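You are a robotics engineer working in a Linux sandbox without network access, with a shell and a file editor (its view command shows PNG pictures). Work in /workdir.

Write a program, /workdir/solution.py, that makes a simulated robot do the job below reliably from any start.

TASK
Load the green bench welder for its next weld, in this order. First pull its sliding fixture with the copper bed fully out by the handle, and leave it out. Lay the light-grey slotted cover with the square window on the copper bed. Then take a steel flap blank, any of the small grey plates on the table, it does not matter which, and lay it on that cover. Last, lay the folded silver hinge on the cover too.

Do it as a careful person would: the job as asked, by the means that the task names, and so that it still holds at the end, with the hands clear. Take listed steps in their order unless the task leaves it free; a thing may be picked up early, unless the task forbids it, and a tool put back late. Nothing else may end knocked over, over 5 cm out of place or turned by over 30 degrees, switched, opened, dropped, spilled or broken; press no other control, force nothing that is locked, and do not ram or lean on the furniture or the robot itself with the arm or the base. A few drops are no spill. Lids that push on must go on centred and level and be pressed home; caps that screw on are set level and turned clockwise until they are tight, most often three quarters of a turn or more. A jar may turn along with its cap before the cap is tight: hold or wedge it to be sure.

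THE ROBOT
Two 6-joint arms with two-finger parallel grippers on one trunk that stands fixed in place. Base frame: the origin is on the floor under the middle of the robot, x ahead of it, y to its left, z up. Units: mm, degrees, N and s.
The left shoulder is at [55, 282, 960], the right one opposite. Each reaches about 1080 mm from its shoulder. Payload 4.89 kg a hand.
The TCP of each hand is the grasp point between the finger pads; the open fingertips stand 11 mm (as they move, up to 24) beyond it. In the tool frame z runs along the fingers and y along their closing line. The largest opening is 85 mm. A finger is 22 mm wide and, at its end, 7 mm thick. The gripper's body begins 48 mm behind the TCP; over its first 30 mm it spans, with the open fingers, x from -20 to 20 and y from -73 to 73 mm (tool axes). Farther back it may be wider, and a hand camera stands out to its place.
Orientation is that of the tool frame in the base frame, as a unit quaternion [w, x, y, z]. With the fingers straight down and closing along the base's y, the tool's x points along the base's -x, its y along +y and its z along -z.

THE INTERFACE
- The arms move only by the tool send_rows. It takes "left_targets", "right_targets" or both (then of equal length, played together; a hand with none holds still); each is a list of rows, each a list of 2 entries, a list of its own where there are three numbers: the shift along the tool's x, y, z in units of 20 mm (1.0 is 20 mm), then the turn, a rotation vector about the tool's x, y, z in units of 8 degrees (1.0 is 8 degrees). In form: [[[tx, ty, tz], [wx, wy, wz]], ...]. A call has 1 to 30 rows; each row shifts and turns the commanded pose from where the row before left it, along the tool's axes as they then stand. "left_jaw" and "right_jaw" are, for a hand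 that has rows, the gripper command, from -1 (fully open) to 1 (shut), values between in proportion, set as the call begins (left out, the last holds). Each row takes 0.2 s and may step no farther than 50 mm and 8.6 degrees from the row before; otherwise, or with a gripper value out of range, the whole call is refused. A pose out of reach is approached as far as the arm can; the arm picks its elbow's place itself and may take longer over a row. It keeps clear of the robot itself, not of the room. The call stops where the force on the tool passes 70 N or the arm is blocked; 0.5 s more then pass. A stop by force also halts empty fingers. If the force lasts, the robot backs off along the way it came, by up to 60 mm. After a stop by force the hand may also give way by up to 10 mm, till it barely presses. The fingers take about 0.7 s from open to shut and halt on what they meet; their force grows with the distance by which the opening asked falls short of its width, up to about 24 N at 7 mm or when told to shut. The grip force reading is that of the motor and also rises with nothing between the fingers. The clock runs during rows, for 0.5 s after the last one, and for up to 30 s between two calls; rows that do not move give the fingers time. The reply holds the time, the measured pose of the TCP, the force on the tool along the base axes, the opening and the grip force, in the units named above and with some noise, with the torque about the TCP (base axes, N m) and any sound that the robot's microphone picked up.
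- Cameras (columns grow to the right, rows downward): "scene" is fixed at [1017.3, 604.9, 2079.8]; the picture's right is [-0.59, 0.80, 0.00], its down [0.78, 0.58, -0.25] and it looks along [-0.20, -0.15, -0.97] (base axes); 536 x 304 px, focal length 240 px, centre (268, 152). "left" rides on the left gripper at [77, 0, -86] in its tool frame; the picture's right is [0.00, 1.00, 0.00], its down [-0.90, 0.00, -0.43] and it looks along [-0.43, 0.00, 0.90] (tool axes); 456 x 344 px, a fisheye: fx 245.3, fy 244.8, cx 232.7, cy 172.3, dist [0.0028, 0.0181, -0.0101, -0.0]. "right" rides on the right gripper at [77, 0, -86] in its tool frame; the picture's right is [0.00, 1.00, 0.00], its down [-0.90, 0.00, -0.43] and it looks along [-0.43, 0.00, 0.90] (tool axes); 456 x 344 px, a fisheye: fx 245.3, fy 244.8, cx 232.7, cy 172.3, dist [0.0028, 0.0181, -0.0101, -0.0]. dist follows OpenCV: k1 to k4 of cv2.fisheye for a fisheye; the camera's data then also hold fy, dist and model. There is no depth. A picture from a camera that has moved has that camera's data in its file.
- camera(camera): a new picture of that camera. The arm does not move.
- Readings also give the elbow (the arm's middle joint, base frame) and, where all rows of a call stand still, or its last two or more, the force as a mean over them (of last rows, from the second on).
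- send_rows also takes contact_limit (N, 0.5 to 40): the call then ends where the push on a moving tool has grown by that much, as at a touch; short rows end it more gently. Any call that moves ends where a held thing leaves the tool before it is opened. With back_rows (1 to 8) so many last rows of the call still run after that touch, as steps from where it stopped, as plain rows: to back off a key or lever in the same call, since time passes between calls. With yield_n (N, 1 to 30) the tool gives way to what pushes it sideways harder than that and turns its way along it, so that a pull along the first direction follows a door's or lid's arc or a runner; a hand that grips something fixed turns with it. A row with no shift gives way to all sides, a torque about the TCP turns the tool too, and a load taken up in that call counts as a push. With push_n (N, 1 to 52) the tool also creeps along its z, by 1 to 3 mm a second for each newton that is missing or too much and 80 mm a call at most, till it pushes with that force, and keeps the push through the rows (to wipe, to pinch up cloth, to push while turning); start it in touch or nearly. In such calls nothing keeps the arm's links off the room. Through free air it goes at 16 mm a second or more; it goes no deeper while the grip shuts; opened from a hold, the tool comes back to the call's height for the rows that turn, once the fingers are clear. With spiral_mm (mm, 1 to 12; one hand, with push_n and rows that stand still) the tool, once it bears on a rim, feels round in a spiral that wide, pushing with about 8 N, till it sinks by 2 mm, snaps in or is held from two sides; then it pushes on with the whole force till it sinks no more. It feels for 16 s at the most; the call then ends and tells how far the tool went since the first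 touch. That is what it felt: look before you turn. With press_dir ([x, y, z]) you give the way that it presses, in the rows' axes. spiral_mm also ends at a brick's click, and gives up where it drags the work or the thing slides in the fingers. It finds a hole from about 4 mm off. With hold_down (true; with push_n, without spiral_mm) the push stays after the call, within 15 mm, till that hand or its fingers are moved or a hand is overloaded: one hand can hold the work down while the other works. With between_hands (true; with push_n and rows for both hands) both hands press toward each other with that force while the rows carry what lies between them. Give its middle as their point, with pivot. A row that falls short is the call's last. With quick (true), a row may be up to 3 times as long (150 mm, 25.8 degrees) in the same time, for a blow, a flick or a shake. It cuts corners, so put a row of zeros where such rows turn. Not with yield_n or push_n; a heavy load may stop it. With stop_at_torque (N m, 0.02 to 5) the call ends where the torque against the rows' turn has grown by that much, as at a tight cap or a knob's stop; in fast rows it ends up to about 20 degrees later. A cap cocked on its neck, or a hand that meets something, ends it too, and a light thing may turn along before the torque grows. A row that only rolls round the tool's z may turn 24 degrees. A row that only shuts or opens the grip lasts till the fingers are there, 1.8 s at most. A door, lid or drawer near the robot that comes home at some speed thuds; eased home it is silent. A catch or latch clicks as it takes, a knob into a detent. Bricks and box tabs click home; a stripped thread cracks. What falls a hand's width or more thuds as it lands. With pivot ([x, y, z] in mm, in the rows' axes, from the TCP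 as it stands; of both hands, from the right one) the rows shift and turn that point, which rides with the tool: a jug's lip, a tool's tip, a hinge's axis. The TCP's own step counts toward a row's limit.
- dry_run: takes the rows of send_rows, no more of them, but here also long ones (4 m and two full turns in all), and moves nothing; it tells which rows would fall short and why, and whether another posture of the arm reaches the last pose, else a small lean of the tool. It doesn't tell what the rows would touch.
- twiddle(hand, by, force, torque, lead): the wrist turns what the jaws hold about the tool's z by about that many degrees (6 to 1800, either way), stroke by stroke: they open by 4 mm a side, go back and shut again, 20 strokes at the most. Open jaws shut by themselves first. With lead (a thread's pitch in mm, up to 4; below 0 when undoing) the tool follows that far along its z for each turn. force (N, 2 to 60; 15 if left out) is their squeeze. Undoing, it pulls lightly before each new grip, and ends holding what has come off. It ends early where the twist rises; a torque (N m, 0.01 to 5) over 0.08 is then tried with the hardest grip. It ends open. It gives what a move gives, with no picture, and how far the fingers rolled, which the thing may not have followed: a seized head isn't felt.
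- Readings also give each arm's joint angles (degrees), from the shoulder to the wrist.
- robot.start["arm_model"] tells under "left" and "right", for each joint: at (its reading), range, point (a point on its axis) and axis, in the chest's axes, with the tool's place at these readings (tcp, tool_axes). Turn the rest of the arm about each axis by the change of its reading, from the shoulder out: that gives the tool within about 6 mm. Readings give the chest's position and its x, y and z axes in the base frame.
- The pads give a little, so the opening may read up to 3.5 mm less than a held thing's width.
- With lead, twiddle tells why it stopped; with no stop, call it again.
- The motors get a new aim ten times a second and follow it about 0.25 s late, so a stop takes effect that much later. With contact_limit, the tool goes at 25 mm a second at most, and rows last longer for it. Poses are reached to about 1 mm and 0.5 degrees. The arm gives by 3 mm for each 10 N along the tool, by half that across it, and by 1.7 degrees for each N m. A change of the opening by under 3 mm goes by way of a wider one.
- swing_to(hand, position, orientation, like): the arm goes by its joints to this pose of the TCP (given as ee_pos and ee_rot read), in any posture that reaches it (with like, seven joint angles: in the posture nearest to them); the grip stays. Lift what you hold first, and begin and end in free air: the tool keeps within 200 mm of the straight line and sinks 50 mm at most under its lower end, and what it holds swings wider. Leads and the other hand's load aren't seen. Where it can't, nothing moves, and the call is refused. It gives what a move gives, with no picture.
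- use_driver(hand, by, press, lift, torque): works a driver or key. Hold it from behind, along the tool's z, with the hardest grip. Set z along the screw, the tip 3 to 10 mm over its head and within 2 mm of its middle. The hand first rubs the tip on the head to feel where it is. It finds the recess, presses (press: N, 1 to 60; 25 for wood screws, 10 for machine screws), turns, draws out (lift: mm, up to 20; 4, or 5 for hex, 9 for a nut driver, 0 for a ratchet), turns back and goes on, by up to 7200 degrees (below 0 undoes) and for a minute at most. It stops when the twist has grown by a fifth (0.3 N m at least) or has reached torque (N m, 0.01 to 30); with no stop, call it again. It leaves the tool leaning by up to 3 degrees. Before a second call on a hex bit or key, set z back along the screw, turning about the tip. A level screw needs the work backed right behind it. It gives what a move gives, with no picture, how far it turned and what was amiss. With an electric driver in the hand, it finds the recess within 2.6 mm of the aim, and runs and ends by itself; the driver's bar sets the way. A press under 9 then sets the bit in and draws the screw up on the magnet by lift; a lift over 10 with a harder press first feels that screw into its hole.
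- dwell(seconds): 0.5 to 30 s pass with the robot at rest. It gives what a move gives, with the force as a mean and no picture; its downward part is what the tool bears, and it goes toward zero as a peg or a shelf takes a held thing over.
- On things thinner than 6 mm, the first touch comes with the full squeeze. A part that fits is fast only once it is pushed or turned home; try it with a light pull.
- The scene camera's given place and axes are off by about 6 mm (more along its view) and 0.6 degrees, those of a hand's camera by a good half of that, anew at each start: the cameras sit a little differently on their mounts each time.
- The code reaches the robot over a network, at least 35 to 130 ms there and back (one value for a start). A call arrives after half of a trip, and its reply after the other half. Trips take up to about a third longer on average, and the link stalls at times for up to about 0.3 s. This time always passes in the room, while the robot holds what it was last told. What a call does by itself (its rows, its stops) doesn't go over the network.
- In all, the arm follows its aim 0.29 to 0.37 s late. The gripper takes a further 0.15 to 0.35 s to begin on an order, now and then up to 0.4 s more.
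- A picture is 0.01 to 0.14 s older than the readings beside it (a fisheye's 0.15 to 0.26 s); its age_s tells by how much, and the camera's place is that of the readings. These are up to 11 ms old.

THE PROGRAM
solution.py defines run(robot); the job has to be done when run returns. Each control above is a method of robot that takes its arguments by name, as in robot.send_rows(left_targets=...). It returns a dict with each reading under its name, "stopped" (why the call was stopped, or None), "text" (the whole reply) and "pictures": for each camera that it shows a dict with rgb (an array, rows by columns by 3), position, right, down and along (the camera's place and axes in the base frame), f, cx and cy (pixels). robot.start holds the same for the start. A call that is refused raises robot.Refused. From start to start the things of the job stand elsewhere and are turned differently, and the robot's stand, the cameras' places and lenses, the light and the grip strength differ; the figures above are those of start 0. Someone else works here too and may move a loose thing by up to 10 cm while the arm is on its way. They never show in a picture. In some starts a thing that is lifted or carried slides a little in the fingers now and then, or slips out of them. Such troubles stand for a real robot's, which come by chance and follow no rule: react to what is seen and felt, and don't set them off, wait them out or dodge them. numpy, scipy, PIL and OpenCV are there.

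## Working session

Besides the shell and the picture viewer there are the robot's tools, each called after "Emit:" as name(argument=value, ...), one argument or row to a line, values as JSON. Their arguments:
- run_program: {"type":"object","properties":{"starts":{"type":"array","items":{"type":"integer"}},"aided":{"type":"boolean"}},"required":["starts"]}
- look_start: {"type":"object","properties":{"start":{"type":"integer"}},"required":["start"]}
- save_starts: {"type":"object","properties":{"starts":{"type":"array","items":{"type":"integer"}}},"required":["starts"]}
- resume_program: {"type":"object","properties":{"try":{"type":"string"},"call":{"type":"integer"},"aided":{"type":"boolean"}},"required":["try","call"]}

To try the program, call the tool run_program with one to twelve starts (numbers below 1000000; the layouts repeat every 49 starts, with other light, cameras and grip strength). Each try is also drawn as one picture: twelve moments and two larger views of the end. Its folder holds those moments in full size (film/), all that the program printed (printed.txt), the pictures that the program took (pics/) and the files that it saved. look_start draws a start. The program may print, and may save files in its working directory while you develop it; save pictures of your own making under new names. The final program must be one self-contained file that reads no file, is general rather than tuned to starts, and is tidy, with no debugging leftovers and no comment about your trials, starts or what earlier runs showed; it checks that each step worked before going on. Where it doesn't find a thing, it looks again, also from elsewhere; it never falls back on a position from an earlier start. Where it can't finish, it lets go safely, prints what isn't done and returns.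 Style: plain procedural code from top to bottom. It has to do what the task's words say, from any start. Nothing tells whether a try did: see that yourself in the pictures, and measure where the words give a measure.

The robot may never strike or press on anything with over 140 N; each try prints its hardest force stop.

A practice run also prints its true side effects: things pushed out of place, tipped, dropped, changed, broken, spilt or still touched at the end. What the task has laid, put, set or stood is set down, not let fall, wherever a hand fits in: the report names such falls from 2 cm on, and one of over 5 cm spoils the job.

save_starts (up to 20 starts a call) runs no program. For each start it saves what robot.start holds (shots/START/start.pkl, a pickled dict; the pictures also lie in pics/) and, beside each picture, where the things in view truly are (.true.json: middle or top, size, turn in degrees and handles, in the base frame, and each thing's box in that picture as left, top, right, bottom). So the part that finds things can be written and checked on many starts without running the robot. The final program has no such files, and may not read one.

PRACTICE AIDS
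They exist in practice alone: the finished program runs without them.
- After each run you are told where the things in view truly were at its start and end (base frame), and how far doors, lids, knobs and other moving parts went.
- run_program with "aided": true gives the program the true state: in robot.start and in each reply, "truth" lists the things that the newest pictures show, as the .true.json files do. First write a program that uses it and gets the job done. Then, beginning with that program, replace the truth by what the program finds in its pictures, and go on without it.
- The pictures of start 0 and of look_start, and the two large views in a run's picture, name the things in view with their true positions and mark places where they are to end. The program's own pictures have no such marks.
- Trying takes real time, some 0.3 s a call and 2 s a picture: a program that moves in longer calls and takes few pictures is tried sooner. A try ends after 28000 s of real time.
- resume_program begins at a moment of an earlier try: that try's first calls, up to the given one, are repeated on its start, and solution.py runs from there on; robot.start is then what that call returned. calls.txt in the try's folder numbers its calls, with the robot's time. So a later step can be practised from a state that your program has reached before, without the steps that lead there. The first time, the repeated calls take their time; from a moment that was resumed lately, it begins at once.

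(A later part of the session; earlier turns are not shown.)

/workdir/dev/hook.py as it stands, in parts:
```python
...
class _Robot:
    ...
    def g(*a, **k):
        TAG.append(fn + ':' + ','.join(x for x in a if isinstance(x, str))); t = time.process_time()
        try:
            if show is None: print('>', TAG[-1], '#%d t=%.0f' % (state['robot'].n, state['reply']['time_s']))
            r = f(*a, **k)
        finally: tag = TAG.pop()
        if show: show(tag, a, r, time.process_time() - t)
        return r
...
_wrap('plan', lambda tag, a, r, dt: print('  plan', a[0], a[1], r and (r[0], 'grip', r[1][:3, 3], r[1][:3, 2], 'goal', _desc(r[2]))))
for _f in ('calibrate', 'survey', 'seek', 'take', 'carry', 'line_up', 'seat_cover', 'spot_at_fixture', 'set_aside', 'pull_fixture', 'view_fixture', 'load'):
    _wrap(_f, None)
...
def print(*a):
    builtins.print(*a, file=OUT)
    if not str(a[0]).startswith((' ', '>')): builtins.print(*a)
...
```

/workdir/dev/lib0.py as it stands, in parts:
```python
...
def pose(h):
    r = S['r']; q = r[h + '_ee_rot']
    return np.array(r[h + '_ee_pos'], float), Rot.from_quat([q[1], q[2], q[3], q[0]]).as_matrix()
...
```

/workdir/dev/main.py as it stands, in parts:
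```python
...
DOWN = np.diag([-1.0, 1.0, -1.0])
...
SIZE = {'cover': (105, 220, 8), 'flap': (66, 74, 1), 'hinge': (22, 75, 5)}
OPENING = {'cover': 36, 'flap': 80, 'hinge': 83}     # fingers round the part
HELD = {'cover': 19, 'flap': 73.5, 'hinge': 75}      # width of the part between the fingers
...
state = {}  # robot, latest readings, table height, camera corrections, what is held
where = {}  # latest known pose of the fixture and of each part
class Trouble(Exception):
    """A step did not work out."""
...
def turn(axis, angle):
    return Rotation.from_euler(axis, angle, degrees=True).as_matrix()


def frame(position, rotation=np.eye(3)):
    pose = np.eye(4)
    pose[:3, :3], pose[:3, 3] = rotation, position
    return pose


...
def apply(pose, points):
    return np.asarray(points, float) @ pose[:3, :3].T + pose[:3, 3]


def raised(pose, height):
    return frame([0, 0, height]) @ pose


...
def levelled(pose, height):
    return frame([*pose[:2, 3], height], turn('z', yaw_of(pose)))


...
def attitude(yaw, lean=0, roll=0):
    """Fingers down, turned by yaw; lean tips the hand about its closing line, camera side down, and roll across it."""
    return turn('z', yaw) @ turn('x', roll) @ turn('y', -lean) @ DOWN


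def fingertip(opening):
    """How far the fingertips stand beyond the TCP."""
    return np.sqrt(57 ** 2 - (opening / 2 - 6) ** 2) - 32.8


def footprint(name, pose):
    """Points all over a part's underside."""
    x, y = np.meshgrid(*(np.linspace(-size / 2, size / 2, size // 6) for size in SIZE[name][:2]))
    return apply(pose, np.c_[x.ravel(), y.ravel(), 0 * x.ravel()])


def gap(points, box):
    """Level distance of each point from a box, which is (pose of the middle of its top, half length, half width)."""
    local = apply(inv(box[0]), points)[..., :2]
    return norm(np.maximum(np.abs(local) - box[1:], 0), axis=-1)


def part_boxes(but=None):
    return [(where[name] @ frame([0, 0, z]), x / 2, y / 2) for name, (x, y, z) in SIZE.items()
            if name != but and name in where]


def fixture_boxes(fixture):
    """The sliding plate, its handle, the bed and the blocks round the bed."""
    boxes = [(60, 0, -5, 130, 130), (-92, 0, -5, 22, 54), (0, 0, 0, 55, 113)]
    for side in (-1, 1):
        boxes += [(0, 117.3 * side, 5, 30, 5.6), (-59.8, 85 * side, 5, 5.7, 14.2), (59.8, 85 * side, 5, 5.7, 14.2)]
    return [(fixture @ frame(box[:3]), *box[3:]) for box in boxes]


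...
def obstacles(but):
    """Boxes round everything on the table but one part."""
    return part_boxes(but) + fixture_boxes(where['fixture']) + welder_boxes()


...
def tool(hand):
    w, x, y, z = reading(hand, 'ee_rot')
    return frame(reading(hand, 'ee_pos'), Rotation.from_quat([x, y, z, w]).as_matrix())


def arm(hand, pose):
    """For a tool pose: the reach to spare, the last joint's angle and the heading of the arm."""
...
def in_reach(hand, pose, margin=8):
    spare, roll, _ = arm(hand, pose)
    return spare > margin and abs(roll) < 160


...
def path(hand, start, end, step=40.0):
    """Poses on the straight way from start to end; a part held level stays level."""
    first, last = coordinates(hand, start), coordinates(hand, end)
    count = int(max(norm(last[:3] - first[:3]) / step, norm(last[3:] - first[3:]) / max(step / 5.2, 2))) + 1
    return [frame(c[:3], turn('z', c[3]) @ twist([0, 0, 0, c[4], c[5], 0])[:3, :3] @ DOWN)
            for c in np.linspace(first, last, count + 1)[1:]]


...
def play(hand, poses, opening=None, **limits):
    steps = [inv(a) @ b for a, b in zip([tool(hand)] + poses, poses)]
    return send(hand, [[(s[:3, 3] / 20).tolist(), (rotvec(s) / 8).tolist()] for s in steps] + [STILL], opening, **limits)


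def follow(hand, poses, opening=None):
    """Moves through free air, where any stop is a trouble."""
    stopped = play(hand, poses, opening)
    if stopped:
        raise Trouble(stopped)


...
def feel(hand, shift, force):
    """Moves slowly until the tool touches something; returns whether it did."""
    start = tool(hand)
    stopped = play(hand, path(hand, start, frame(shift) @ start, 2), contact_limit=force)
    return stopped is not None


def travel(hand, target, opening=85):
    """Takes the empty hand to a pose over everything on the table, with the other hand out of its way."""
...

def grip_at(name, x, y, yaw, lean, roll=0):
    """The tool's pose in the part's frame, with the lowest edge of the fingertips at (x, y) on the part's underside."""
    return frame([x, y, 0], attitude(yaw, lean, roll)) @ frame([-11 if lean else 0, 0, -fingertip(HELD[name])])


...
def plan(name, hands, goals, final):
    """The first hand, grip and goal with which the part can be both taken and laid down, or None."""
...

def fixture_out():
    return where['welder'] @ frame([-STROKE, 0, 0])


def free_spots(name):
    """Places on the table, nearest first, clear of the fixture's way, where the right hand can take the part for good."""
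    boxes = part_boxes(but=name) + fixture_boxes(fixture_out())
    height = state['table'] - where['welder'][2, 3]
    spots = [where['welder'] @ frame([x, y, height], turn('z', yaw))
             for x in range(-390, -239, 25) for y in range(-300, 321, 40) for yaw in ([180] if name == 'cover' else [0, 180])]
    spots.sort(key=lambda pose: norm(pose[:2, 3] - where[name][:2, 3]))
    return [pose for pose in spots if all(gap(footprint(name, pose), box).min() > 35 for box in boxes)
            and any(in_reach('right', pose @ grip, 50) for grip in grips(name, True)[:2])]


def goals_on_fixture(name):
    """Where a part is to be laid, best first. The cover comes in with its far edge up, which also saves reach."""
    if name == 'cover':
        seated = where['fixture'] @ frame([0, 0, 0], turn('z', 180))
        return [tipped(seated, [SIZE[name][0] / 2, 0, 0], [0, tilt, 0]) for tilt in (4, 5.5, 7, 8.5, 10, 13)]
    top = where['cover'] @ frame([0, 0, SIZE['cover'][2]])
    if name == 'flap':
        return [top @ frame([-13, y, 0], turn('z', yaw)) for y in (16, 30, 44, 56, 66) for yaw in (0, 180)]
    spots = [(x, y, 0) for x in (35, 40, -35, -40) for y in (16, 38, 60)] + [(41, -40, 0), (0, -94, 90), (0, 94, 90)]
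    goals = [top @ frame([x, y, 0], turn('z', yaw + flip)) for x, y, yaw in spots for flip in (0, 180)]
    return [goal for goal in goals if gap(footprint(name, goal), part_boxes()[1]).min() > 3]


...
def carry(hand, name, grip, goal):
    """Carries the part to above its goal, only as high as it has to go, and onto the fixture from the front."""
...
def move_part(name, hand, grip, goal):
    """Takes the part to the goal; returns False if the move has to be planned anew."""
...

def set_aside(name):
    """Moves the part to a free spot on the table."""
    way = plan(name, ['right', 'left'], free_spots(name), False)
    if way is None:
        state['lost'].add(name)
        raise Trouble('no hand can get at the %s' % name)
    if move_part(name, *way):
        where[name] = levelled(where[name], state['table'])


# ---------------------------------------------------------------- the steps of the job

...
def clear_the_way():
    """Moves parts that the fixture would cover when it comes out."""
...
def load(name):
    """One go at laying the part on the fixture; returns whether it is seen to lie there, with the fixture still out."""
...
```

```bash
cd /workdir && ls shots | tr '\n' ' '; ls shots/20 shots/20/pics; cat > dev/lay.py <<'EOF'
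import json,glob
def layouts():
    out={}
    for d in sorted(glob.glob('/workdir/shots/*'),key=lambda d:int(d.split('/')[-1])):
        T={}
        for f in glob.glob(d+'/pics/*.true.json'):
            j=json.load(open(f)); j=j['things'] if isinstance(j,dict) and 'things' in j else j
            for t in j:
                c=t.get('centre',t.get('top'))
                if t['name']=='steel flap blank' and c[1]>560: continue
                T[t['name']]=(c,t.get('yaw'))
        out[int(d.split('/')[-1])]=T
    return out
if __name__=='__main__':
    for k,T in layouts().items():
        n=T['welding nest'][0]
        print(k,n[:2],*['%s (%d %d %d)'%(a[:5],T[a][0][0]-n[0],T[a][0][1]-n[1],T[a][1]) if a in T else '-' for a in('slotted vent cover','butt hinge')])
EOF
python3 dev/lay.py
```

```text
0 1 10 11 12 13 14 15 16 17 18 19 2 20 21 22 23 24 25 26 27 28 29 3 30 31 32 33 34 4 5 6 7 8 9 shots/20:
pics
start.pkl

shots/20/pics:
000_left.json
000_left.png
000_left.true.json
000_right.json
000_right.png
000_right.true.json
000_scene.json
000_scene.png
000_scene.true.json
0 [1060.0, 10.0] slott (-330 456 108) butt  (-394 -65 137)
1 [1060.0, -90.0] slott (-318 483 169) butt  (-420 109 -135)
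2 [1060.0, -90.0] slott (-341 379 85) butt  (-344 103 12)
3 [1110.0, -40.0] slott (-314 175 84) butt  (-429 -62 161)
4 [1060.0, -90.0] slott (-251 448 -140) butt  (-298 101 -115)
5 [1060.0, 10.0] slott (-249 490 136) butt  (-247 131 14)
6 [1010.0, -90.0] slott (-401 329 -23) butt  (-394 -71 59)
7 [1010.0, -40.0] slott (-392 300 33) butt  (-390 -34 2)
8 [1060.0, 10.0] slott (-339 149 -87) butt  (-369 -38 75)
9 [1060.0, -40.0] slott (-413 443 166) butt  (-276 -52 149)
10 [1060.0, -40.0] slott (-318 381 109) butt  (-263 82 -59)
11 [1110.0, -40.0] slott (-302 222 -159) butt  (-267 34 158)
12 [1110.0, -40.0] slott (-395 477 -166) -
13 [1060.0, -40.0] slott (-282 497 -70) butt  (-267 -145 -22)
14 [1060.0, -90.0] slott (-224 327 68) butt  (-407 -71 15)
15 [1060.0, -40.0] slott (-238 137 -11) butt  (-335 -65 127)
16 [1010.0, -90.0] slott (-333 354 175) butt  (-224 246 98)
17 [1060.0, -40.0] slott (-234 229 -96) butt  (-261 87 72)
18 [1110.0, -40.0] slott (-279 383 52) butt  (-402 -19 115)
19 [1110.0, -40.0] slott (-318 230 73) butt  (-377 -20 -69)
20 [1060.0, -40.0] slott (-370 472 125) butt  (-372 179 67)
21 [1060.0, -40.0] slott (-327 327 -53) butt  (-344 93 157)
22 [1060.0, -40.0] slott (-276 333 0) butt  (-399 185 109)
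23 [1110.0, -40.0] slott (-401 375 -174) butt  (-269 -17 43)
24 [1060.0, 10.0] slott (-239 320 149) butt  (-368 149 10)
25 [1010.0, -90.0] slott (-374 452 135) butt  (-281 55 105)
26 [1010.0, -40.0] slott (-272 309 37) butt  (-233 -15 69)
27 [1010.0, -40.0] slott (-417 446 -179) butt  (-429 -61 97)
28 [1060.0, -40.0] slott (-324 231 -74) butt  (-410 -24 -50)
29 [1060.0, -40.0] slott (-340 354 -131) butt  (-443 172 -98)
30 [1110.0, -90.0] slott (-360 422 63) butt  (-311 5 5)
31 [1110.0, -40.0] slott (-351 415 42) butt  (-453 -81 3)
32 [1060.0, 10.0] slott (-372 505 117) butt  (-436 -56 -165)
33 [1060.0, -40.0] slott (-372 267 -56) butt  (-375 37 -29)
34 [1060.0, -40.0] slott (-344 286 54) butt  (-263 94 -10)
```

```bash
cd /workdir && cat > dev/t27.py <<'EOF'
from off import *
from lay import layouts
from multiprocessing import Pool
import collections
def sim(case):
    n,P=case
    state.update(table=750.,chest=np.array([0,0,960.]),lost=set(),held=None); where.clear()
    where['welder']=where['fixture']=frame([*n,786])
    for k,(x,y,a) in P.items(): where[k]=frame([n[0]+x,n[1]+y,750],turn('z',a))
    log=[]
    def mv(name,hand,grip,goal):
        log.append(name[0]+hand[0].upper())
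        state['reply']={}
        T=raised(where[name]@grip,16); M.tool=lambda h:T
        def fol(h,poses,opening=None):
            m=min(arm(h,p)[0] for p in poses); r=max(abs(arm(h,p)[1]) for p in poses)
            if m<0 or r>170: log.append('!route%.0f/%.0f'%(m,r))
        M.follow=fol; carry(hand,name,grip,goal)
        where[name]=levelled(goal,786 if name=='cover' and goal[2,3]>770 else goal[2,3]); return True
    M.move_part=mv
    def dr(hand,name,press,shift):
        log.append(name[0]+'drag'); where[name]=frame(shift)@where[name]
    M.drag=dr; M.seek=lambda name: state['lost'].discard(name)
    try:
        for _ in range(6):
            if clear_the_way(): break
        else: return case,log,'clear'
        where['fixture']=fixture_out(); log.append('|')
        for name in SIZE:
            for _ in range(6):
                way=plan(name,['right'],goals_on_fixture(name),True)
                if way: mv(name,*way); break
                set_aside(name)
            else: return case,log,'loop '+name
    except Trouble as e: return case,log,str(e)
    return case,log,None
def valid(n,P,m):
    B={k:(frame([x,y,0],turn('z',a)),SIZE[k][0]/2,SIZE[k][1]/2) for k,(x,y,a) in P.items()}
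    for k in P:
        f=footprint(k,B[k][0])
        if f[:,0].min()<-480 or f[:,0].max()>-120: return False
        if any(gap(f,B[j]).min()<m for j in P if j!=k): return False
    return True
if __name__=='__main__':
    cases=[]
    for k,T in layouts().items():
        n=T['welding nest'][0][:2]; g=lambda a:(T[a][0][0]-n[0],T[a][0][1]-n[1],T[a][1])
        cases.append((n,{'cover':g('slotted vent cover'),'flap':(-340,-180,0),'hinge':g('butt hinge') if 'butt hinge' in T else (-284,71,78)}))
    rng=np.random.default_rng(0); N=int(sys.argv[1])
    while len(cases)<35+2*N:
        n=[rng.choice([1010,1060,1110]),rng.choice([-90,-40,10])]
        P={'cover':(rng.uniform(-420,-220),rng.uniform(130,510),rng.uniform(-180,180)),'flap':(-340,-180,0),'hinge':(rng.uniform(-455,-220),rng.uniform(-150,250),rng.uniform(-180,180))}
        if not valid(n,P,30): continue
        if len(cases)>=35+N:
            k=rng.choice(list(P)); a=rng.uniform(0,7); r=rng.uniform(40,100); x,y,w=P[k]; P[k]=(x+r*np.cos(a),y+r*np.sin(a),w+rng.uniform(-30,30))
            if not valid(n,P,10): continue
        cases.append((n,P))
    R=Pool(8).map(sim,cases,1)
    for nm,S in (('known',R[:35]),('random',R[35:35+N]),('moved',R[35+N:])):
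        print(nm,'fail',sum(r[2] is not None for r in S),'of',len(S),collections.Counter(' '.join(r[1]) for r in S if r[2] is None).most_common(14))
        for (n,P),log,e in [r for r in S if r[2] or '!' in ''.join(r[1])][:8]: print('   ',np.array(n),{k[0]:np.round(v).astype(int).tolist() for k,v in P.items()},log,e)
EOF
nproc; time OMP_NUM_THREADS=1 python3 dev/t27.py 150
```

```text
2
known fail 2 of 35 [('| cL cR fR hR', 20), ('| cR fR hR', 6), ('| cR cR fR hR', 3), ('hR | cL cR fR hR', 2), ('cL | cR fR hR', 1), ('hR | cR fR hR', 1)]
    [1060.  -40.] {'c': [-370, 472, 125], 'f': [-340, -180, 0], 'h': [-372, 179, 67]} ['|'] no hand can get at the cover
    [1060.   10.] {'c': [-239, 320, 149], 'f': [-340, -180, 0], 'h': [-368, 149, 10]} ['|'] no hand can get at the cover
random fail 19 of 150 [('| cL cR fR hR', 68), ('| cR fR hR', 27), ('hR | cL cR fR hR', 10), ('hR | cR fR hR', 7), ('cL | cR fR hR', 6), ('| cL cR fR hL hR', 5), ('| cR cR fR hR', 4), ('cR | cR fR hR', 2), ('hL | cL cR fR hR', 1), ('cR hR | cR fR hR', 1)]
    [1110   10] {'c': [-311, 485, 114], 'f': [-340, -180, 0], 'h': [-454, 193, -168]} ['|', 'cL', 'cR', 'fR', 'fR', 'fR', 'fR', 'fR', 'fR'] loop flap
    [1110   10] {'c': [-385, 458, 15], 'f': [-340, -180, 0], 'h': [-385, 19, -170]} ['|', 'cL', 'cR', 'fR', 'fR', 'fR', 'fR', 'fR', 'fR'] loop flap
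    [1110   10] {'c': [-417, 418, 5], 'f': [-340, -180, 0], 'h': [-237, -124, 123]} ['|', 'cL', 'cR', 'fR', 'fR', 'fR', 'fR', 'fR', 'fR'] loop flap
    [1110   10] {'c': [-264, 315, -28], 'f': [-340, -180, 0], 'h': [-249, -115, 75]} ['|', 'cL', 'cR', 'fR', 'fR', 'fR', 'fR', 'fR', 'fR'] loop flap
    [1110   10] {'c': [-316, 306, -77], 'f': [-340, -180, 0], 'h': [-401, 128, 70]} ['|'] no hand can get at the cover
    [1110   10] {'c': [-340, 242, -80], 'f': [-340, -180, 0], 'h': [-370, 81, 10]} ['|'] no hand can get at the cover
    [1110   10] {'c': [-289, 391, 31], 'f': [-340, -180, 0], 'h': [-428, 118, -178]} ['|', 'cL', 'cR', 'fR', 'fR', 'fR', 'fR', 'fR', 'fR'] loop flap
    [1110   10] {'c': [-291, 475, -73], 'f': [-340, -180, 0], 'h': [-354, 77, -52]} ['|', 'cL', 'cR', 'fR', 'fR', 'fR', 'fR', 'fR', 'fR'] loop flap
moved fail 20 of 150 [('| cL cR fR hR', 73), ('| cR fR hR', 24), ('hR | cL cR fR hR', 15), ('cL | cR fR hR', 5), ('hL | cL cR fR hR', 4), ('hR | cR fR hR', 4), ('| cR cR fR hR', 2), ('cL hR | cR fR hR', 1), ('hR | cR cR fR hR', 1), ('| cL cR fR hR hR', 1)]
    [1110   10] {'c': [-315, 279, -52], 'f': [-340, -180, 0], 'h': [-233, 153, 130]} ['|', 'cL', 'cR', 'fR', 'fR', 'fR', 'fR', 'fR', 'fR'] loop flap
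    [1110   10] {'c': [-353, 507, -22], 'f': [-340, -180, 0], 'h': [-247, 180, 96]} ['|', 'cL', 'cR', 'fR', 'fR', 'fR', 'fR', 'fR', 'fR'] loop flap
    [1110   10] {'c': [-390, 305, -12], 'f': [-340, -180, 0], 'h': [-250, 139, -61]} ['|', 'cL', 'cR', 'fR', 'fR', 'fR', 'fR', 'fR', 'fR'] loop flap
    [1110   10] {'c': [-273, 509, -57], 'f': [-396, -188, 7], 'h': [-334, 102, -175]} ['|', 'cL', 'cR', 'fR', 'fR', 'fR', 'fR', 'fR', 'fR'] loop flap
    [1110   10] {'c': [-335, 427, -7], 'f': [-340, -180, 0], 'h': [-298, 79, 9]} ['|', 'cL', 'cR', 'fR', 'fR', 'fR', 'fR', 'fR', 'fR'] loop flap
    [1110   10] {'c': [-358, 436, -33], 'f': [-340, -180, 0], 'h': [-283, 232, 110]} ['|', 'cL', 'cR', 'fR', 'fR', 'fR', 'fR', 'fR', 'fR'] loop flap
    [1060  -90] {'c': [-244, 422, -19], 'f': [-340, -180, 0], 'h': [-367, 142, -24]} ['|'] no hand can get at the cover
    [1110   10] {'c': [-243, 390, 60], 'f': [-381, -156, -18], 'h': [-423, -59, -94]} ['|', 'cL', 'cR', 'fR', 'fR', 'fR', 'fR', 'fR', 'fR'] loop flap
real	0m42.868s
user	1m23.539s
sys	0m0.222s
```

```bash
cd /workdir && python3 - <<'EOF'
import sys; sys.path.insert(0,'dev')
from off import *
state.update(table=750.,chest=np.array([0,0,960.]))
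for n in ([1110,10],[1110,-40],[1060,10]):
    where['welder']=frame([*n,786]); where['fixture']=fixture_out(); where['cover']=where['fixture']@frame([0,0,0],turn('z',180))
    top=where['cover']@frame([0,0,8])
    print(n,'flap',[[round(arm('right',raised(top@frame([-13,y,0])@grip_at('flap',0,0,180,l),15))[0]) for y in (16,44,66)] for l in (25,30,35,40)],
     'hinge',[round(arm('right',raised(top@frame([35,16,0])@grip_at('hinge',0,0,180,l),15))[0]) for l in (25,30,35)],
     'cover',[[round(arm('right',raised(g@grip_at('cover',43,-10,-90,l),15))[0]) for g in goals_on_fixture('cover')] for l in (25,30,35)])
EOF
```

```text
[1110, 10] flap [[-37, -25, -17], [-22, -10, -1], [-8, 4, 13], [4, 16, 25]] hinge [6, 21, 35] cover [[-25, -19, -13, -8, -2, 9], [-18, -12, -6, -1, 4, 15], [-11, -6, -1, 4, 9, 19]]
[1110, -40] flap [[-17, -6, 2], [-1, 10, 18], [13, 24, 32], [25, 36, 44]] hinge [28, 43, 57] cover [[-8, -2, 4, 10, 16, 27], [-1, 4, 10, 16, 21, 32], [4, 10, 15, 20, 25, 36]]
[1060, 10] flap [[8, 20, 30], [23, 36, 45], [37, 50, 59], [48, 61, 71]] hinge [51, 66, 79] cover [[22, 28, 33, 39, 45, 55], [30, 35, 41, 46, 51, 62], [37, 42, 47, 52, 57, 67]]
```

```bash
cd /workdir && python3 - <<'EOF'
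s=open('/workdir/dev/main.py').read()
def rep(a,b,n=1):
    global s
    assert s.count(a)==n,(a,s.count(a))
    s=s.replace(a,b)
def cut(a,b,new):
    global s
    i=s.index(a); j=s.index(b,i) if b else len(s)
    s=s[:i]+new+s[j:]
cut("def grip_at(","def fixture_out(",'''def fingers_at(point, rotation, opening):
    """The tool's pose with the camera-side edge of the fingertips at the point."""
    return frame(point, rotation) @ frame([-11, 0, -fingertip(opening)])


def grips(name, final):
    """Tool poses in the part's frame for holding it, best first. The final ones serve for laying it on the fixture."""
    if name != 'cover':
        ways = [(0, 0, yaw, lean) for lean in (25, 30, 35, 40, 12) for yaw in (0, 180)]
    elif final:
        ways = [(43, -10, -90, lean) for lean in (30, 35)]
    else:
        ways = [(x, y, yaw, lean) for lean in (0, 25) for x in (43, -43) for y, yaw in ((-8, -90), (-29, 90))]
    return [fingers_at([x, y, 0], attitude(yaw, lean), HELD[name]) for x, y, yaw, lean in ways]


def workable(hand, name, pose, opening):
    """Whether the hand reaches a pose at the part and, with that opening, is clear of everything else."""
    half, tip = opening / 2, fingertip(opening)
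    points = [[x, side * y, z] for side in (-1, 1) for x in (-11, 0, 11)
              for y, z in ((half, tip), (half + 8, tip), (half + 10, tip - 20), (half + 24, tip - 38), (73, -48))]
    points = apply(pose, points + [[x, y, -80] for x in (55, 95) for y in (-22, 22)])
    return in_reach(hand, raised(pose, 15)) and points[:, 2].min() > state['table'] - 2 and not any(
        ((gap(points, box) < 3) & (points[:, 2] < box[0][2, 3] - 2)).any() for box in obstacles(name))


def plan(name, hands, goals, final):
    """The first hand, grip and goal with which the part can be both taken and laid down, or None."""
    for grip in grips(name, final):
        able = [hand for hand in hands if workable(hand, name, where[name] @ grip, OPENING[name])]
        for goal in goals:
            for hand in able:
                if workable(hand, name, goal @ grip, OPENING[name]):
                    return hand, grip, goal
    return None


''')
cut("def free_spots(","def goals_on_fixture(",'''def free_spots(name):
    """Places on the table, nearest first, clear of the fixture's way, where the right hand can take the part for good."""
    boxes = part_boxes(but=name) + fixture_boxes(fixture_out())[:2]
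    height = state['table'] - where['welder'][2, 3]
    spots = [where['welder'] @ frame([x, y, height], turn('z', yaw)) for x in range(-395, -239, 22)
             for y in range(-300, 421, 30) for yaw in ([180] if name == 'cover' else [0, 180])]
    spots.sort(key=lambda pose: norm(pose[:2, 3] - where[name][:2, 3]))
    final = grips(name, True)[:2]
    return [pose for pose in spots if all(gap(footprint(name, pose), box).min() > 30 for box in boxes)
            and any(in_reach('right', pose @ grip, 40) for grip in final)]


''')
cut("def set_aside(","# ---------------------------------------------------------------- the steps",'''def drag(name, spot):
    """Slides a part that no grip fits some way toward a free spot, with the closed fingertips on top of it."""
    shift = (spot - where[name])[:3, 3] * [1, 1, 0]
    shift *= min(1, 80 / norm(shift))
    x, y, z = np.subtract(SIZE[name], [20, 20, 0]) * [0.5, 0.5, 1]
    points = sorted(apply(where[name], [[x, 0, z], [-x, 0, z], [0, y, z], [0, -y, z]]), key=lambda point: -point @ shift)
    presses = [fingers_at(point, attitude(yaw, lean), 0) for point in points for lean in (20, 35) for yaw in (0, -45, 45)]
    ways = [(hand, press) for press in presses for hand in ('right', 'left') if workable(hand, name, press, 0)]
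    if not ways:
        state['lost'].add(name)
        raise Trouble('no hand can get at the %s' % name)
    hand, press = ways[0]
    travel(hand, raised(press, 20), 0)
    state['lost'].add(name)
    if feel(hand, [0, 0, -28], 4):
        pressed = raised(tool(hand), -4)
        play(hand, path(hand, pressed, frame(shift) @ pressed, 8))
        where[name] = frame(shift) @ where[name]
    follow(hand, path(hand, tool(hand), raised(tool(hand), 30), 10))


def set_aside(name):
    """Moves the part to a free spot on the table."""
    spots = free_spots(name)
    way = plan(name, ['right', 'left'], spots, False)
    if way is None:
        drag(name, spots[0])
    elif move_part(name, *way):
        where[name] = levelled(where[name], state['table'])


''')
open('/workdir/dev/main.py','w').write(s)
t=open('/workdir/dev/t27.py').read()
t=t.replace("""    def dr(hand,name,press,shift):
        log.append(name[0]+'drag'); where[name]=frame(shift)@where[name]
    M.drag=dr;""","""    M.travel=lambda h,p,o: log.append('drag'+h[0]); M.feel=lambda *a: True; M.play=lambda *a: None; M.follow=lambda *a: None; M.tool=lambda h: frame([600,0,900],DOWN)
   """)
open('/workdir/dev/t27.py','w').write(t)
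EOF
time OMP_NUM_THREADS=1 python3 dev/t27.py 200
```

```text
known fail 0 of 35 [('| cL cR fR hR', 22), ('| cR fR hR', 6), ('| cR cR fR hR', 3), ('hR | cL cR fR hR', 2), ('cL | cR fR hR', 1), ('hR | cR fR hR', 1)]
random fail 0 of 200 [('| cL cR fR hR', 107), ('| cR fR hR', 35), ('hR | cL cR fR hR', 21), ('hR | cR fR hR', 11), ('| cL cR fR hL hR', 7), ('| cR cR fR hR', 6), ('cL | cR fR hR', 5), ('cR | cR fR hR', 4), ('hR | cR cR fR hR', 2), ('cR hR | cR fR hR', 1), ('hL | cL cR fR hR', 1)]
moved fail 0 of 200 [('| cL cR fR hR', 116), ('| cR fR hR', 38), ('hR | cL cR fR hR', 20), ('cL | cR fR hR', 10), ('hR | cR fR hR', 4), ('hL | cL cR fR hR', 4), ('| cR cR fR hR', 4), ('| cL cR fR hL hR', 1), ('| cR fR hL hR', 1), ('hL | cR fR hR', 1), ('cL hR | cR fR hR', 1)]
real	0m35.956s
user	1m9.762s
sys	0m0.234s
```

```bash
cd /workdir && sed -i "s/'spot_at_fixture', /'spot_at_fixture', 'drag', /" dev/hook.py && cat dev/main.py dev/hook.py dev/drops.py > solution.py; python3 -c "import solution"
```

```text
(no output)
```

Emit:
run_program(
  starts=[16,18,20,24],
  aided=true,
)

```text
start 16: the program ran to its end; ended at 652 s after 333 calls; force stops 0; side effects: slotted vent cover was let fall 4 cm into its place; picture: runs/021_start16/film.png
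truly, at the start (base frame, mm): welding shuttle middle [1007.0, -90.0, 778.0], slid to 0.0 (shut 0.0, open 105.0); slotted vent cover middle [677.0, 264.0, 754.0], turned 175.0 degrees; welding nest top [1010.0, -90.0, 786.0], turned -90.0 degrees; steel flap blank middle [670.0, -270.0, 751.0], turned 0.0 degrees; butt hinge middle [786.0, 156.0, 753.0], turned 98.0 degrees; steel flap blank middle [1115.0, 815.0, 758.0], turned -33.0 degrees; steel flap blank middle [1073.0, 707.0, 760.0], turned -71.0 degrees; steel flap blank middle [1091.0, 726.0, 761.0], turned -66.0 degrees; steel flap blank middle [1092.0, 641.0, 757.0], turned -112.0 degrees; steel flap blank middle [1096.0, 647.0, 757.0], turned -106.0 degrees; steel flap blank middle [1104.0, 664.0, 759.0], turned -107.0 degrees; steel flap blank middle [1112.0, 680.0, 759.0], turned -90.0 degrees; steel flap blank middle [1123.0, 693.0, 758.0], turned -90.0 degrees; steel flap blank middle [1130.0, 708.0, 758.0], turned -109.0 degrees; steel flap blank middle [1130.0, 722.0, 759.0], turned -109.0 degrees; steel flap blank middle [1141.0, 735.0, 759.0], turned -115.0 degrees
truly, at the end (base frame, mm): welding shuttle middle [902.0, -90.0, 778.0], slid to 104.8 (shut 0.0, open 105.0); slotted vent cover middle [768.0, -84.0, 770.0], turned -177.0 degrees; welding nest top [905.0, -90.0, 786.0], turned -90.0 degrees; steel flap blank middle [670.0, -270.0, 751.0], turned 0.0 degrees; butt hinge middle [786.0, 156.0, 753.0], turned 98.0 degrees; steel flap blank middle [1115.0, 815.0, 758.0], turned -33.0 degrees; steel flap blank middle [1073.0, 707.0, 760.0], turned -71.0 degrees; steel flap blank middle [1091.0, 726.0, 761.0], turned -66.0 degrees; steel flap blank middle [1096.0, 647.0, 757.0],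 turned -106.0 degrees; steel flap blank middle [1104.0, 664.0, 759.0], turned -107.0 degrees; steel flap blank middle [1112.0, 680.0, 759.0], turned -90.0 degrees; steel flap blank middle [1123.0, 693.0, 758.0], turned -90.0 degrees; steel flap blank middle [1130.0, 708.0, 758.0], turned -109.0 degrees; steel flap blank middle [1130.0, 722.0, 759.0], turned -109.0 degrees; steel flap blank middle [1141.0, 735.0, 759.0], turned -115.0 degrees; steel flap blank middle [1146.0, 741.0, 759.0], turned -112.0 degrees
truly, parts that move: welding shuttle slides from 0 (shut) to 105 (open) mm: 0 at the start, 0 to 105 on the way, 104.8 at the end
DROP cover [-110.23   -0.01   18.56]
Trying again: induced drop
SEEK cover 4 pics [-135.95    6.18  -19.13] yaw -177.16 tilt [-18.89   0.11] TRUE [(array([-136.71,    6.46,  -16.21]), -177.0, 19)]
SEEK cover 18 pics [-202.15    0.42  -19.13] yaw -177.16 tilt [-18.89   0.11] TRUE [(array([-136.71,    6.46,  -16.21]), -177.0, 19)]
Trying again: the cover was not found
SEEK cover 18 pics [-202.15    0.42  -19.13] yaw -177.16 tilt [-18.89   0.11] TRUE [(array([-136.71,    6.46,  -16.21]), -177.0, 19)]
Trying again: the cover was not found
SEEK cover 18 pics [-202.15    0.42  -19.13] yaw -177.16 tilt [-18.89   0.11] TRUE [(array([-136.71,    6.46,  -16.21]), -177.0, 19)]
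Trying again: the cover was not found
SEEK cover 18 pics [-202.15    0.42  -19.13] yaw -177.16 tilt [-18.89   0.11] TRUE [(array([-136.71,    6.46,  -16.21]), -177.0, 19)]
Trying again: the cover was not found
SEEK cover 18 pics [-202.15    0.42  -19.13] yaw -177.16 tilt [-18.89   0.11] TRUE [(array([-136.71,    6.46,  -16.21]), -177.0, 19)]
Trying again: the cover was not found
SEEK cover 18 pics [-202.15    0.42  -19.13] yaw -177.16 tilt [-18.89   0.11] TRUE [(array([-136.71,    6.46,  -16.21]), -177.0, 19)]
Trying again: the cover was not found
Not done: lay the cover on the copper bed; lay a flap blank on the cover; lay the hinge on the cover; confirm that the flap blank still lies on the cover
end 333 calls 652.0 s

start 18: the program ran to its end; ended at 412 s after 176 calls; force stops 0; side effects: none; picture: runs/021_start18/film.png
truly, at the start (base frame, mm): welding shuttle middle [1107.0, -40.0, 778.0], slid to 0.0 (shut 0.0, open 105.0); slotted vent cover middle [831.0, 343.0, 754.0], turned 52.0 degrees; welding nest top [1110.0, -40.0, 786.0], turned -90.0 degrees; steel flap blank middle [770.0, -220.0, 751.0], turned 0.0 degrees; butt hinge middle [708.0, -59.0, 753.0], turned 115.0 degrees; steel flap blank middle [1052.0, 884.0, 755.0], turned -73.0 degrees; steel flap blank middle [1116.0, 919.0, 756.0], turned -64.0 degrees; steel flap blank middle [1215.0, 865.0, 758.0], turned -33.0 degrees; steel flap blank middle [1173.0, 757.0, 760.0], turned -71.0 degrees; steel flap blank middle [1191.0, 776.0, 761.0], turned -66.0 degrees; steel flap blank middle [1192.0, 691.0, 757.0], turned -112.0 degrees; steel flap blank middle [1196.0, 697.0, 757.0], turned -106.0 degrees; steel flap blank middle [1204.0, 714.0, 759.0], turned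 -107.0 degrees; steel flap blank middle [1212.0, 729.0, 759.0], turned -90.0 degrees; steel flap blank middle [1223.0, 743.0, 758.0], turned -90.0 degrees; steel flap blank middle [1230.0, 758.0, 758.0], turned -109.0 degrees
truly, at the end (base frame, mm): welding shuttle middle [1002.0, -40.0, 778.0], slid to 104.8 (shut 0.0, open 105.0); slotted vent cover middle [867.0, -9.0, 770.0], turned 172.0 degrees; welding nest top [1005.0, -40.0, 786.0], turned -90.0 degrees; steel flap blank middle [770.0, -220.0, 751.0], turned 0.0 degrees; butt hinge middle [708.0, -59.0, 753.0], turned 115.0 degrees; steel flap blank middle [1215.0, 865.0, 758.0], turned -33.0 degrees; steel flap blank middle [1173.0, 757.0, 760.0], turned -71.0 degrees; steel flap blank middle [1191.0, 776.0, 761.0], turned -66.0 degrees; steel flap blank middle [1192.0, 691.0, 757.0], turned -112.0 degrees; steel flap blank middle [1196.0, 697.0, 757.0], turned -106.0 degrees; steel flap blank middle [1204.0, 714.0, 759.0], turned -107.0 degrees; steel flap blank middle [1212.0, 729.0, 759.0], turned -90.0 degrees; steel flap blank middle [1223.0, 743.0, 758.0], turned -90.0 degrees; steel flap blank middle [1230.0, 758.0, 758.0], turned -109.0 degrees; steel flap blank middle [1230.0, 772.0, 759.0], turned -109.0 degrees; steel flap blank middle [1241.0, 785.0, 759.0], turned -115.0 degrees
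truly, parts that move: welding shuttle slides from 0 (shut) to 105 (open) mm: 0 at the start, 0 to 105 on the way, 104.8 at the end
DROP cover [-106.49   -0.02   19.89]
Trying again: induced drop
SEEK cover 4 pics [-125.77    5.59  -17.19] yaw 176.09 tilt [-21.26   0.07] TRUE [(array([-126.82,    5.99,  -14.11]), 176.0, 21)]
SEEK cover 4 pics [-136.83   23.61  -20.  ] yaw 172.82 tilt [-18.19   0.01] TRUE [(array([-137.83,   23.85,  -16.09]), 173.0, 18)]
SEEK cover 4 pics [-136.88   26.41  -19.57] yaw 172.83 tilt [-18.14   0.11] TRUE [(array([-137.8 ,   26.64,  -15.95]), 173.0, 18)]
SEEK cover 4 pics [-136.81   27.44  -19.81] yaw 172.29 tilt [-18.18   0.12] TRUE [(array([-137.63,   27.75,  -16.19]), 172.0, 18)]
SEEK cover 4 pics [-136.87   28.45  -19.68] yaw 172.05 tilt [-18.23   0.03] TRUE [(array([-138.02,   28.89,  -16.  ]), 172.0, 18)]
SEEK cover 4 pics [-137.18   30.35  -19.95] yaw 171.99 tilt [-18.04   0.01] TRUE [(array([-138.16,   30.46,  -16.13]), 172.0, 18)]
Not done: lay the cover on the copper bed; lay a flap blank on the cover; lay the hinge on the cover; confirm that the flap blank still lies on the cover
end 176 calls 412.4 s

start 20: the program ran to its end; ended at 621 s after 316 calls; force stops 0; side effects: none; picture: runs/021_start20/film.png
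truly, at the start (base frame, mm): welding shuttle middle [1057.0, -40.0, 778.0], slid to 0.0 (shut 0.0, open 105.0); slotted vent cover middle [690.0, 432.0, 754.0], turned 125.0 degrees; welding nest top [1060.0, -40.0, 786.0], turned -90.0 degrees; steel flap blank middle [720.0, -220.0, 751.0], turned 0.0 degrees; butt hinge middle [688.0, 139.0, 753.0], turned 67.0 degrees; steel flap blank middle [1002.0, 884.0, 755.0], turned -73.0 degrees; steel flap blank middle [1066.0, 919.0, 756.0], turned -64.0 degrees; steel flap blank middle [1165.0, 865.0, 758.0], turned -33.0 degrees; steel flap blank middle [1123.0, 757.0, 760.0], turned -71.0 degrees; steel flap blank middle [1141.0, 776.0, 761.0], turned -66.0 degrees; steel flap blank middle [1142.0, 691.0, 757.0], turned -112.0 degrees; steel flap blank middle [1146.0, 697.0, 757.0], turned -106.0 degrees; steel flap blank middle [1154.0, 714.0, 759.0], turned -107.0 degrees; steel flap blank middle [1162.0, 730.0, 759.0], turned -90.0 degrees; steel flap blank middle [1173.0, 743.0, 758.0], turned -90.0 degrees; steel flap blank middle [1180.0, 758.0, 758.0], turned -109.0 degrees
truly, at the end (base frame, mm): welding shuttle middle [952.0, -40.0, 778.0], slid to 104.9 (shut 0.0, open 105.0); slotted vent cover middle [820.0, -38.0, 771.0], turned 178.0 degrees; welding nest top [955.0, -40.0, 786.0], turned -90.0 degrees; steel flap blank middle [720.0, -220.0, 751.0], turned 0.0 degrees; butt hinge middle [688.0, 139.0, 753.0], turned 67.0 degrees; steel flap blank middle [1165.0, 865.0, 758.0], turned -33.0 degrees; steel flap blank middle [1141.0, 776.0, 761.0], turned -66.0 degrees; steel flap blank middle [1146.0, 697.0, 757.0], turned -106.0 degrees; steel flap blank middle [1154.0, 714.0, 759.0], turned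 -107.0 degrees; steel flap blank middle [1162.0, 730.0, 759.0], turned -90.0 degrees; steel flap blank middle [1173.0, 743.0, 758.0], turned -90.0 degrees; steel flap blank middle [1180.0, 758.0, 758.0], turned -109.0 degrees; steel flap blank middle [1180.0, 772.0, 759.0], turned -109.0 degrees; steel flap blank middle [1196.0, 791.0, 759.0], turned -112.0 degrees; steel flap blank middle [1065.0, 717.0, 765.0], turned -43.0 degrees; steel flap blank middle [1002.0, 888.0, 761.0], turned -44.0 degrees
truly, parts that move: welding shuttle slides from 0 (shut) to 105 (open) mm: 0 at the start, 0 to 105 on the way, 104.9 at the end
DROP cover [-121.62   -0.01   18.34]
Trying again: induced drop
SEEK cover 4 pics [-133.81    2.64  -19.17] yaw 177.75 tilt [-19.06  -0.02] TRUE [(array([-135.1 ,    2.77,  -15.46]), 178.0, 19)]
SEEK cover 18 pics [-202.4     1.18  -19.17] yaw 177.75 tilt [-19.06  -0.02] TRUE [(array([-135.1 ,    2.77,  -15.46]), 178.0, 19)]
Trying again: the cover was not found
SEEK cover 18 pics [-202.4     1.18  -19.17] yaw 177.75 tilt [-19.06  -0.02] TRUE [(array([-135.1 ,    2.77,  -15.46]), 178.0, 19)]
Trying again: the cover was not found
SEEK cover 18 pics [-202.4     1.18  -19.17] yaw 177.75 tilt [-19.06  -0.02] TRUE [(array([-135.1 ,    2.77,  -15.46]), 178.0, 19)]
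Trying again: the cover was not found
SEEK cover 18 pics [-202.4     1.18  -19.17] yaw 177.75 tilt [-19.06  -0.02] TRUE [(array([-135.1 ,    2.77,  -15.46]), 178.0, 19)]
Trying again: the cover was not found
SEEK cover 18 pics [-202.4     1.18  -19.17] yaw 177.75 tilt [-19.06  -0.02] TRUE [(array([-135.1 ,    2.77,  -15.46]), 178.0, 19)]
Trying again: the cover was not found
Not done: lay the cover on the copper bed; lay a flap blank on the cover; lay the hinge on the cover; confirm that the flap blank still lies on the cover
end 316 calls 621.1 s

start 24: the program ran to its end; ended at 646 s after 333 calls; force stops 0; side effects: butt hinge was let fall 5 cm into its place; picture: runs/021_start24/film.png
truly, at the start (base frame, mm): welding shuttle middle [1057.0, 10.0, 778.0], slid to 0.0 (shut 0.0, open 105.0); slotted vent cover middle [821.0, 330.0, 754.0], turned 149.0 degrees; welding nest top [1060.0, 10.0, 786.0], turned -90.0 degrees; steel flap blank middle [720.0, -170.0, 751.0], turned 0.0 degrees; butt hinge middle [692.0, 159.0, 753.0], turned 10.0 degrees; steel flap blank middle [1165.0, 915.0, 758.0], turned -33.0 degrees; steel flap blank middle [1142.0, 826.0, 761.0], turned -66.0 degrees; steel flap blank middle [1146.0, 747.0, 757.0], turned -106.0 degrees; steel flap blank middle [1154.0, 764.0, 759.0], turned -107.0 degrees; steel flap blank middle [1162.0, 780.0, 759.0], turned -90.0 degrees; steel flap blank middle [1173.0, 793.0, 758.0], turned -90.0 degrees; steel flap blank middle [1180.0, 808.0, 758.0], turned -109.0 degrees; steel flap blank middle [1180.0, 822.0, 759.0], turned -109.0 degrees; steel flap blank middle [1196.0, 841.0, 759.0], turned -112.0 degrees; steel flap blank middle [1041.0, 761.0, 762.0], turned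 -64.0 degrees; steel flap blank middle [1050.0, 761.0, 764.0], turned -57.0 degrees
truly, at the end (base frame, mm): welding shuttle middle [952.0, 10.0, 778.0], slid to 105.0 (shut 0.0, open 105.0); slotted vent cover middle [954.0, 10.0, 790.0], turned 180.0 degrees; welding nest top [955.0, 10.0, 786.0], turned -90.0 degrees; steel flap blank middle [967.0, -6.0, 795.0], turned 0.0 degrees; butt hinge middle [869.0, -85.0, 753.0], turned 7.0 degrees; steel flap blank middle [1165.0, 915.0, 758.0], turned -33.0 degrees; steel flap blank middle [1142.0, 826.0, 761.0], turned -66.0 degrees; steel flap blank middle [1146.0, 747.0, 757.0], turned -106.0 degrees; steel flap blank middle [1154.0, 764.0, 759.0], turned -107.0 degrees; steel flap blank middle [1162.0, 780.0, 759.0], turned -90.0 degrees; steel flap blank middle [1173.0, 793.0, 758.0], turned -90.0 degrees; steel flap blank middle [1180.0, 808.0, 758.0], turned -109.0 degrees; steel flap blank middle [1180.0, 822.0, 759.0], turned -109.0 degrees; steel flap blank middle [1196.0, 841.0, 759.0], turned -112.0 degrees; steel flap blank middle [1065.0, 767.0, 765.0], turned -43.0 degrees; steel flap blank middle [1002.0, 938.0, 761.0], turned -44.0 degrees
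truly, parts that move: welding shuttle slides from 0 (shut) to 105 (open) mm: 0 at the start, 0 to 105 on the way, 105 at the end
DROP cover [-102.63   -0.01   18.71]
Trying again: induced drop
SEEK cover 4 pics [-127.19    6.4   -17.77] yaw -179.67 tilt [-20.42   0.1 ] TRUE [(array([-128.73,    6.12,  -13.84]), -180.0, 20)]
SEEK cover 4 pics [-130.25   64.83  -15.95] yaw -177.79 tilt [-12.7   4.7] TRUE [(array([-130.62,   64.85,  -12.72]), -177.0, 13)]
DROP flap [-76.56 -74.56  14.05]
Trying again: induced drop
SEEK flap 5 pics [-121.12 -105.34  -36.23] yaw -46.58 tilt [-0. -0.] TRUE [(array([-121.85, -104.62,  -35.03]), -47.0, 0)]
DROP flap [-85.99 -80.83  13.87]
Trying again: induced drop
SEEK flap 6 pics [-112.96  -83.91  -36.01] yaw 35.61 tilt [0. 0.] TRUE [(array([-115.87,  -86.65,  -19.81]), 36.0, 29)]
SEEK flap 4 pics [-119.6   -86.01  -36.11] yaw 42.27 tilt [ 0.64 -0.45] TRUE [(array([-118.74,  -85.4 ,  -35.62]), 43.0, 0)]
DROP hinge [-117.33  -94.67    1.01]
Trying again: induced drop
SEEK hinge 4 pics [-118.91  -91.66  -35.45] yaw 2.37 tilt [2.46 1.15] TRUE [(array([-118.78,  -91.73,  -32.75]), 2.0, 0)]
SEEK hinge 4 pics [-135.36 -118.75  -35.63] yaw 1.75 tilt [0.96 0.71] TRUE [(array([-134.92, -118.72,  -32.81]), 2.0, 0)]
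DROP hinge [-87.38 -89.68  13.08]
Trying again: induced drop
SEEK hinge 4 pics [-85.8  -94.33 -35.07] yaw 7.20 tilt [3.16 0.57] TRUE [(array([-85.94, -94.35, -32.76]), 7.0, 0)]
Trying again: no hand can get at the hinge
SEEK hinge 4 pics [-85.59 -94.39 -35.66] yaw 7.42 tilt [3.19 0.9 ] TRUE [(array([-85.98, -94.75, -32.61]), 7.0, 0)]
Trying again: no hand can get at the hinge
SEEK hinge 4 pics [-85.71 -94.39 -35.24] yaw 7.32 tilt [2.67 0.48] TRUE [(array([-85.9 , -94.53, -32.73]), 7.0, 0)]
Trying again: no hand can get at the hinge
SEEK hinge 4 pics [-85.83 -94.3  -35.4 ] yaw 7.08 tilt [2.54 0.44] TRUE [(array([-85.85, -94.52, -32.77]), 7.0, 0)]
Trying again: no hand can get at the hinge
SEEK hinge 4 pics [-85.79 -94.23 -35.34] yaw 7.32 tilt [1.99 0.45] TRUE [(array([-85.79, -94.62, -32.67]), 7.0, 0)]
Trying again: no hand can get at the hinge
Not done: lay the hinge on the cover; confirm that the flap blank still lies on the cover
end 333 calls 646.2 s
```

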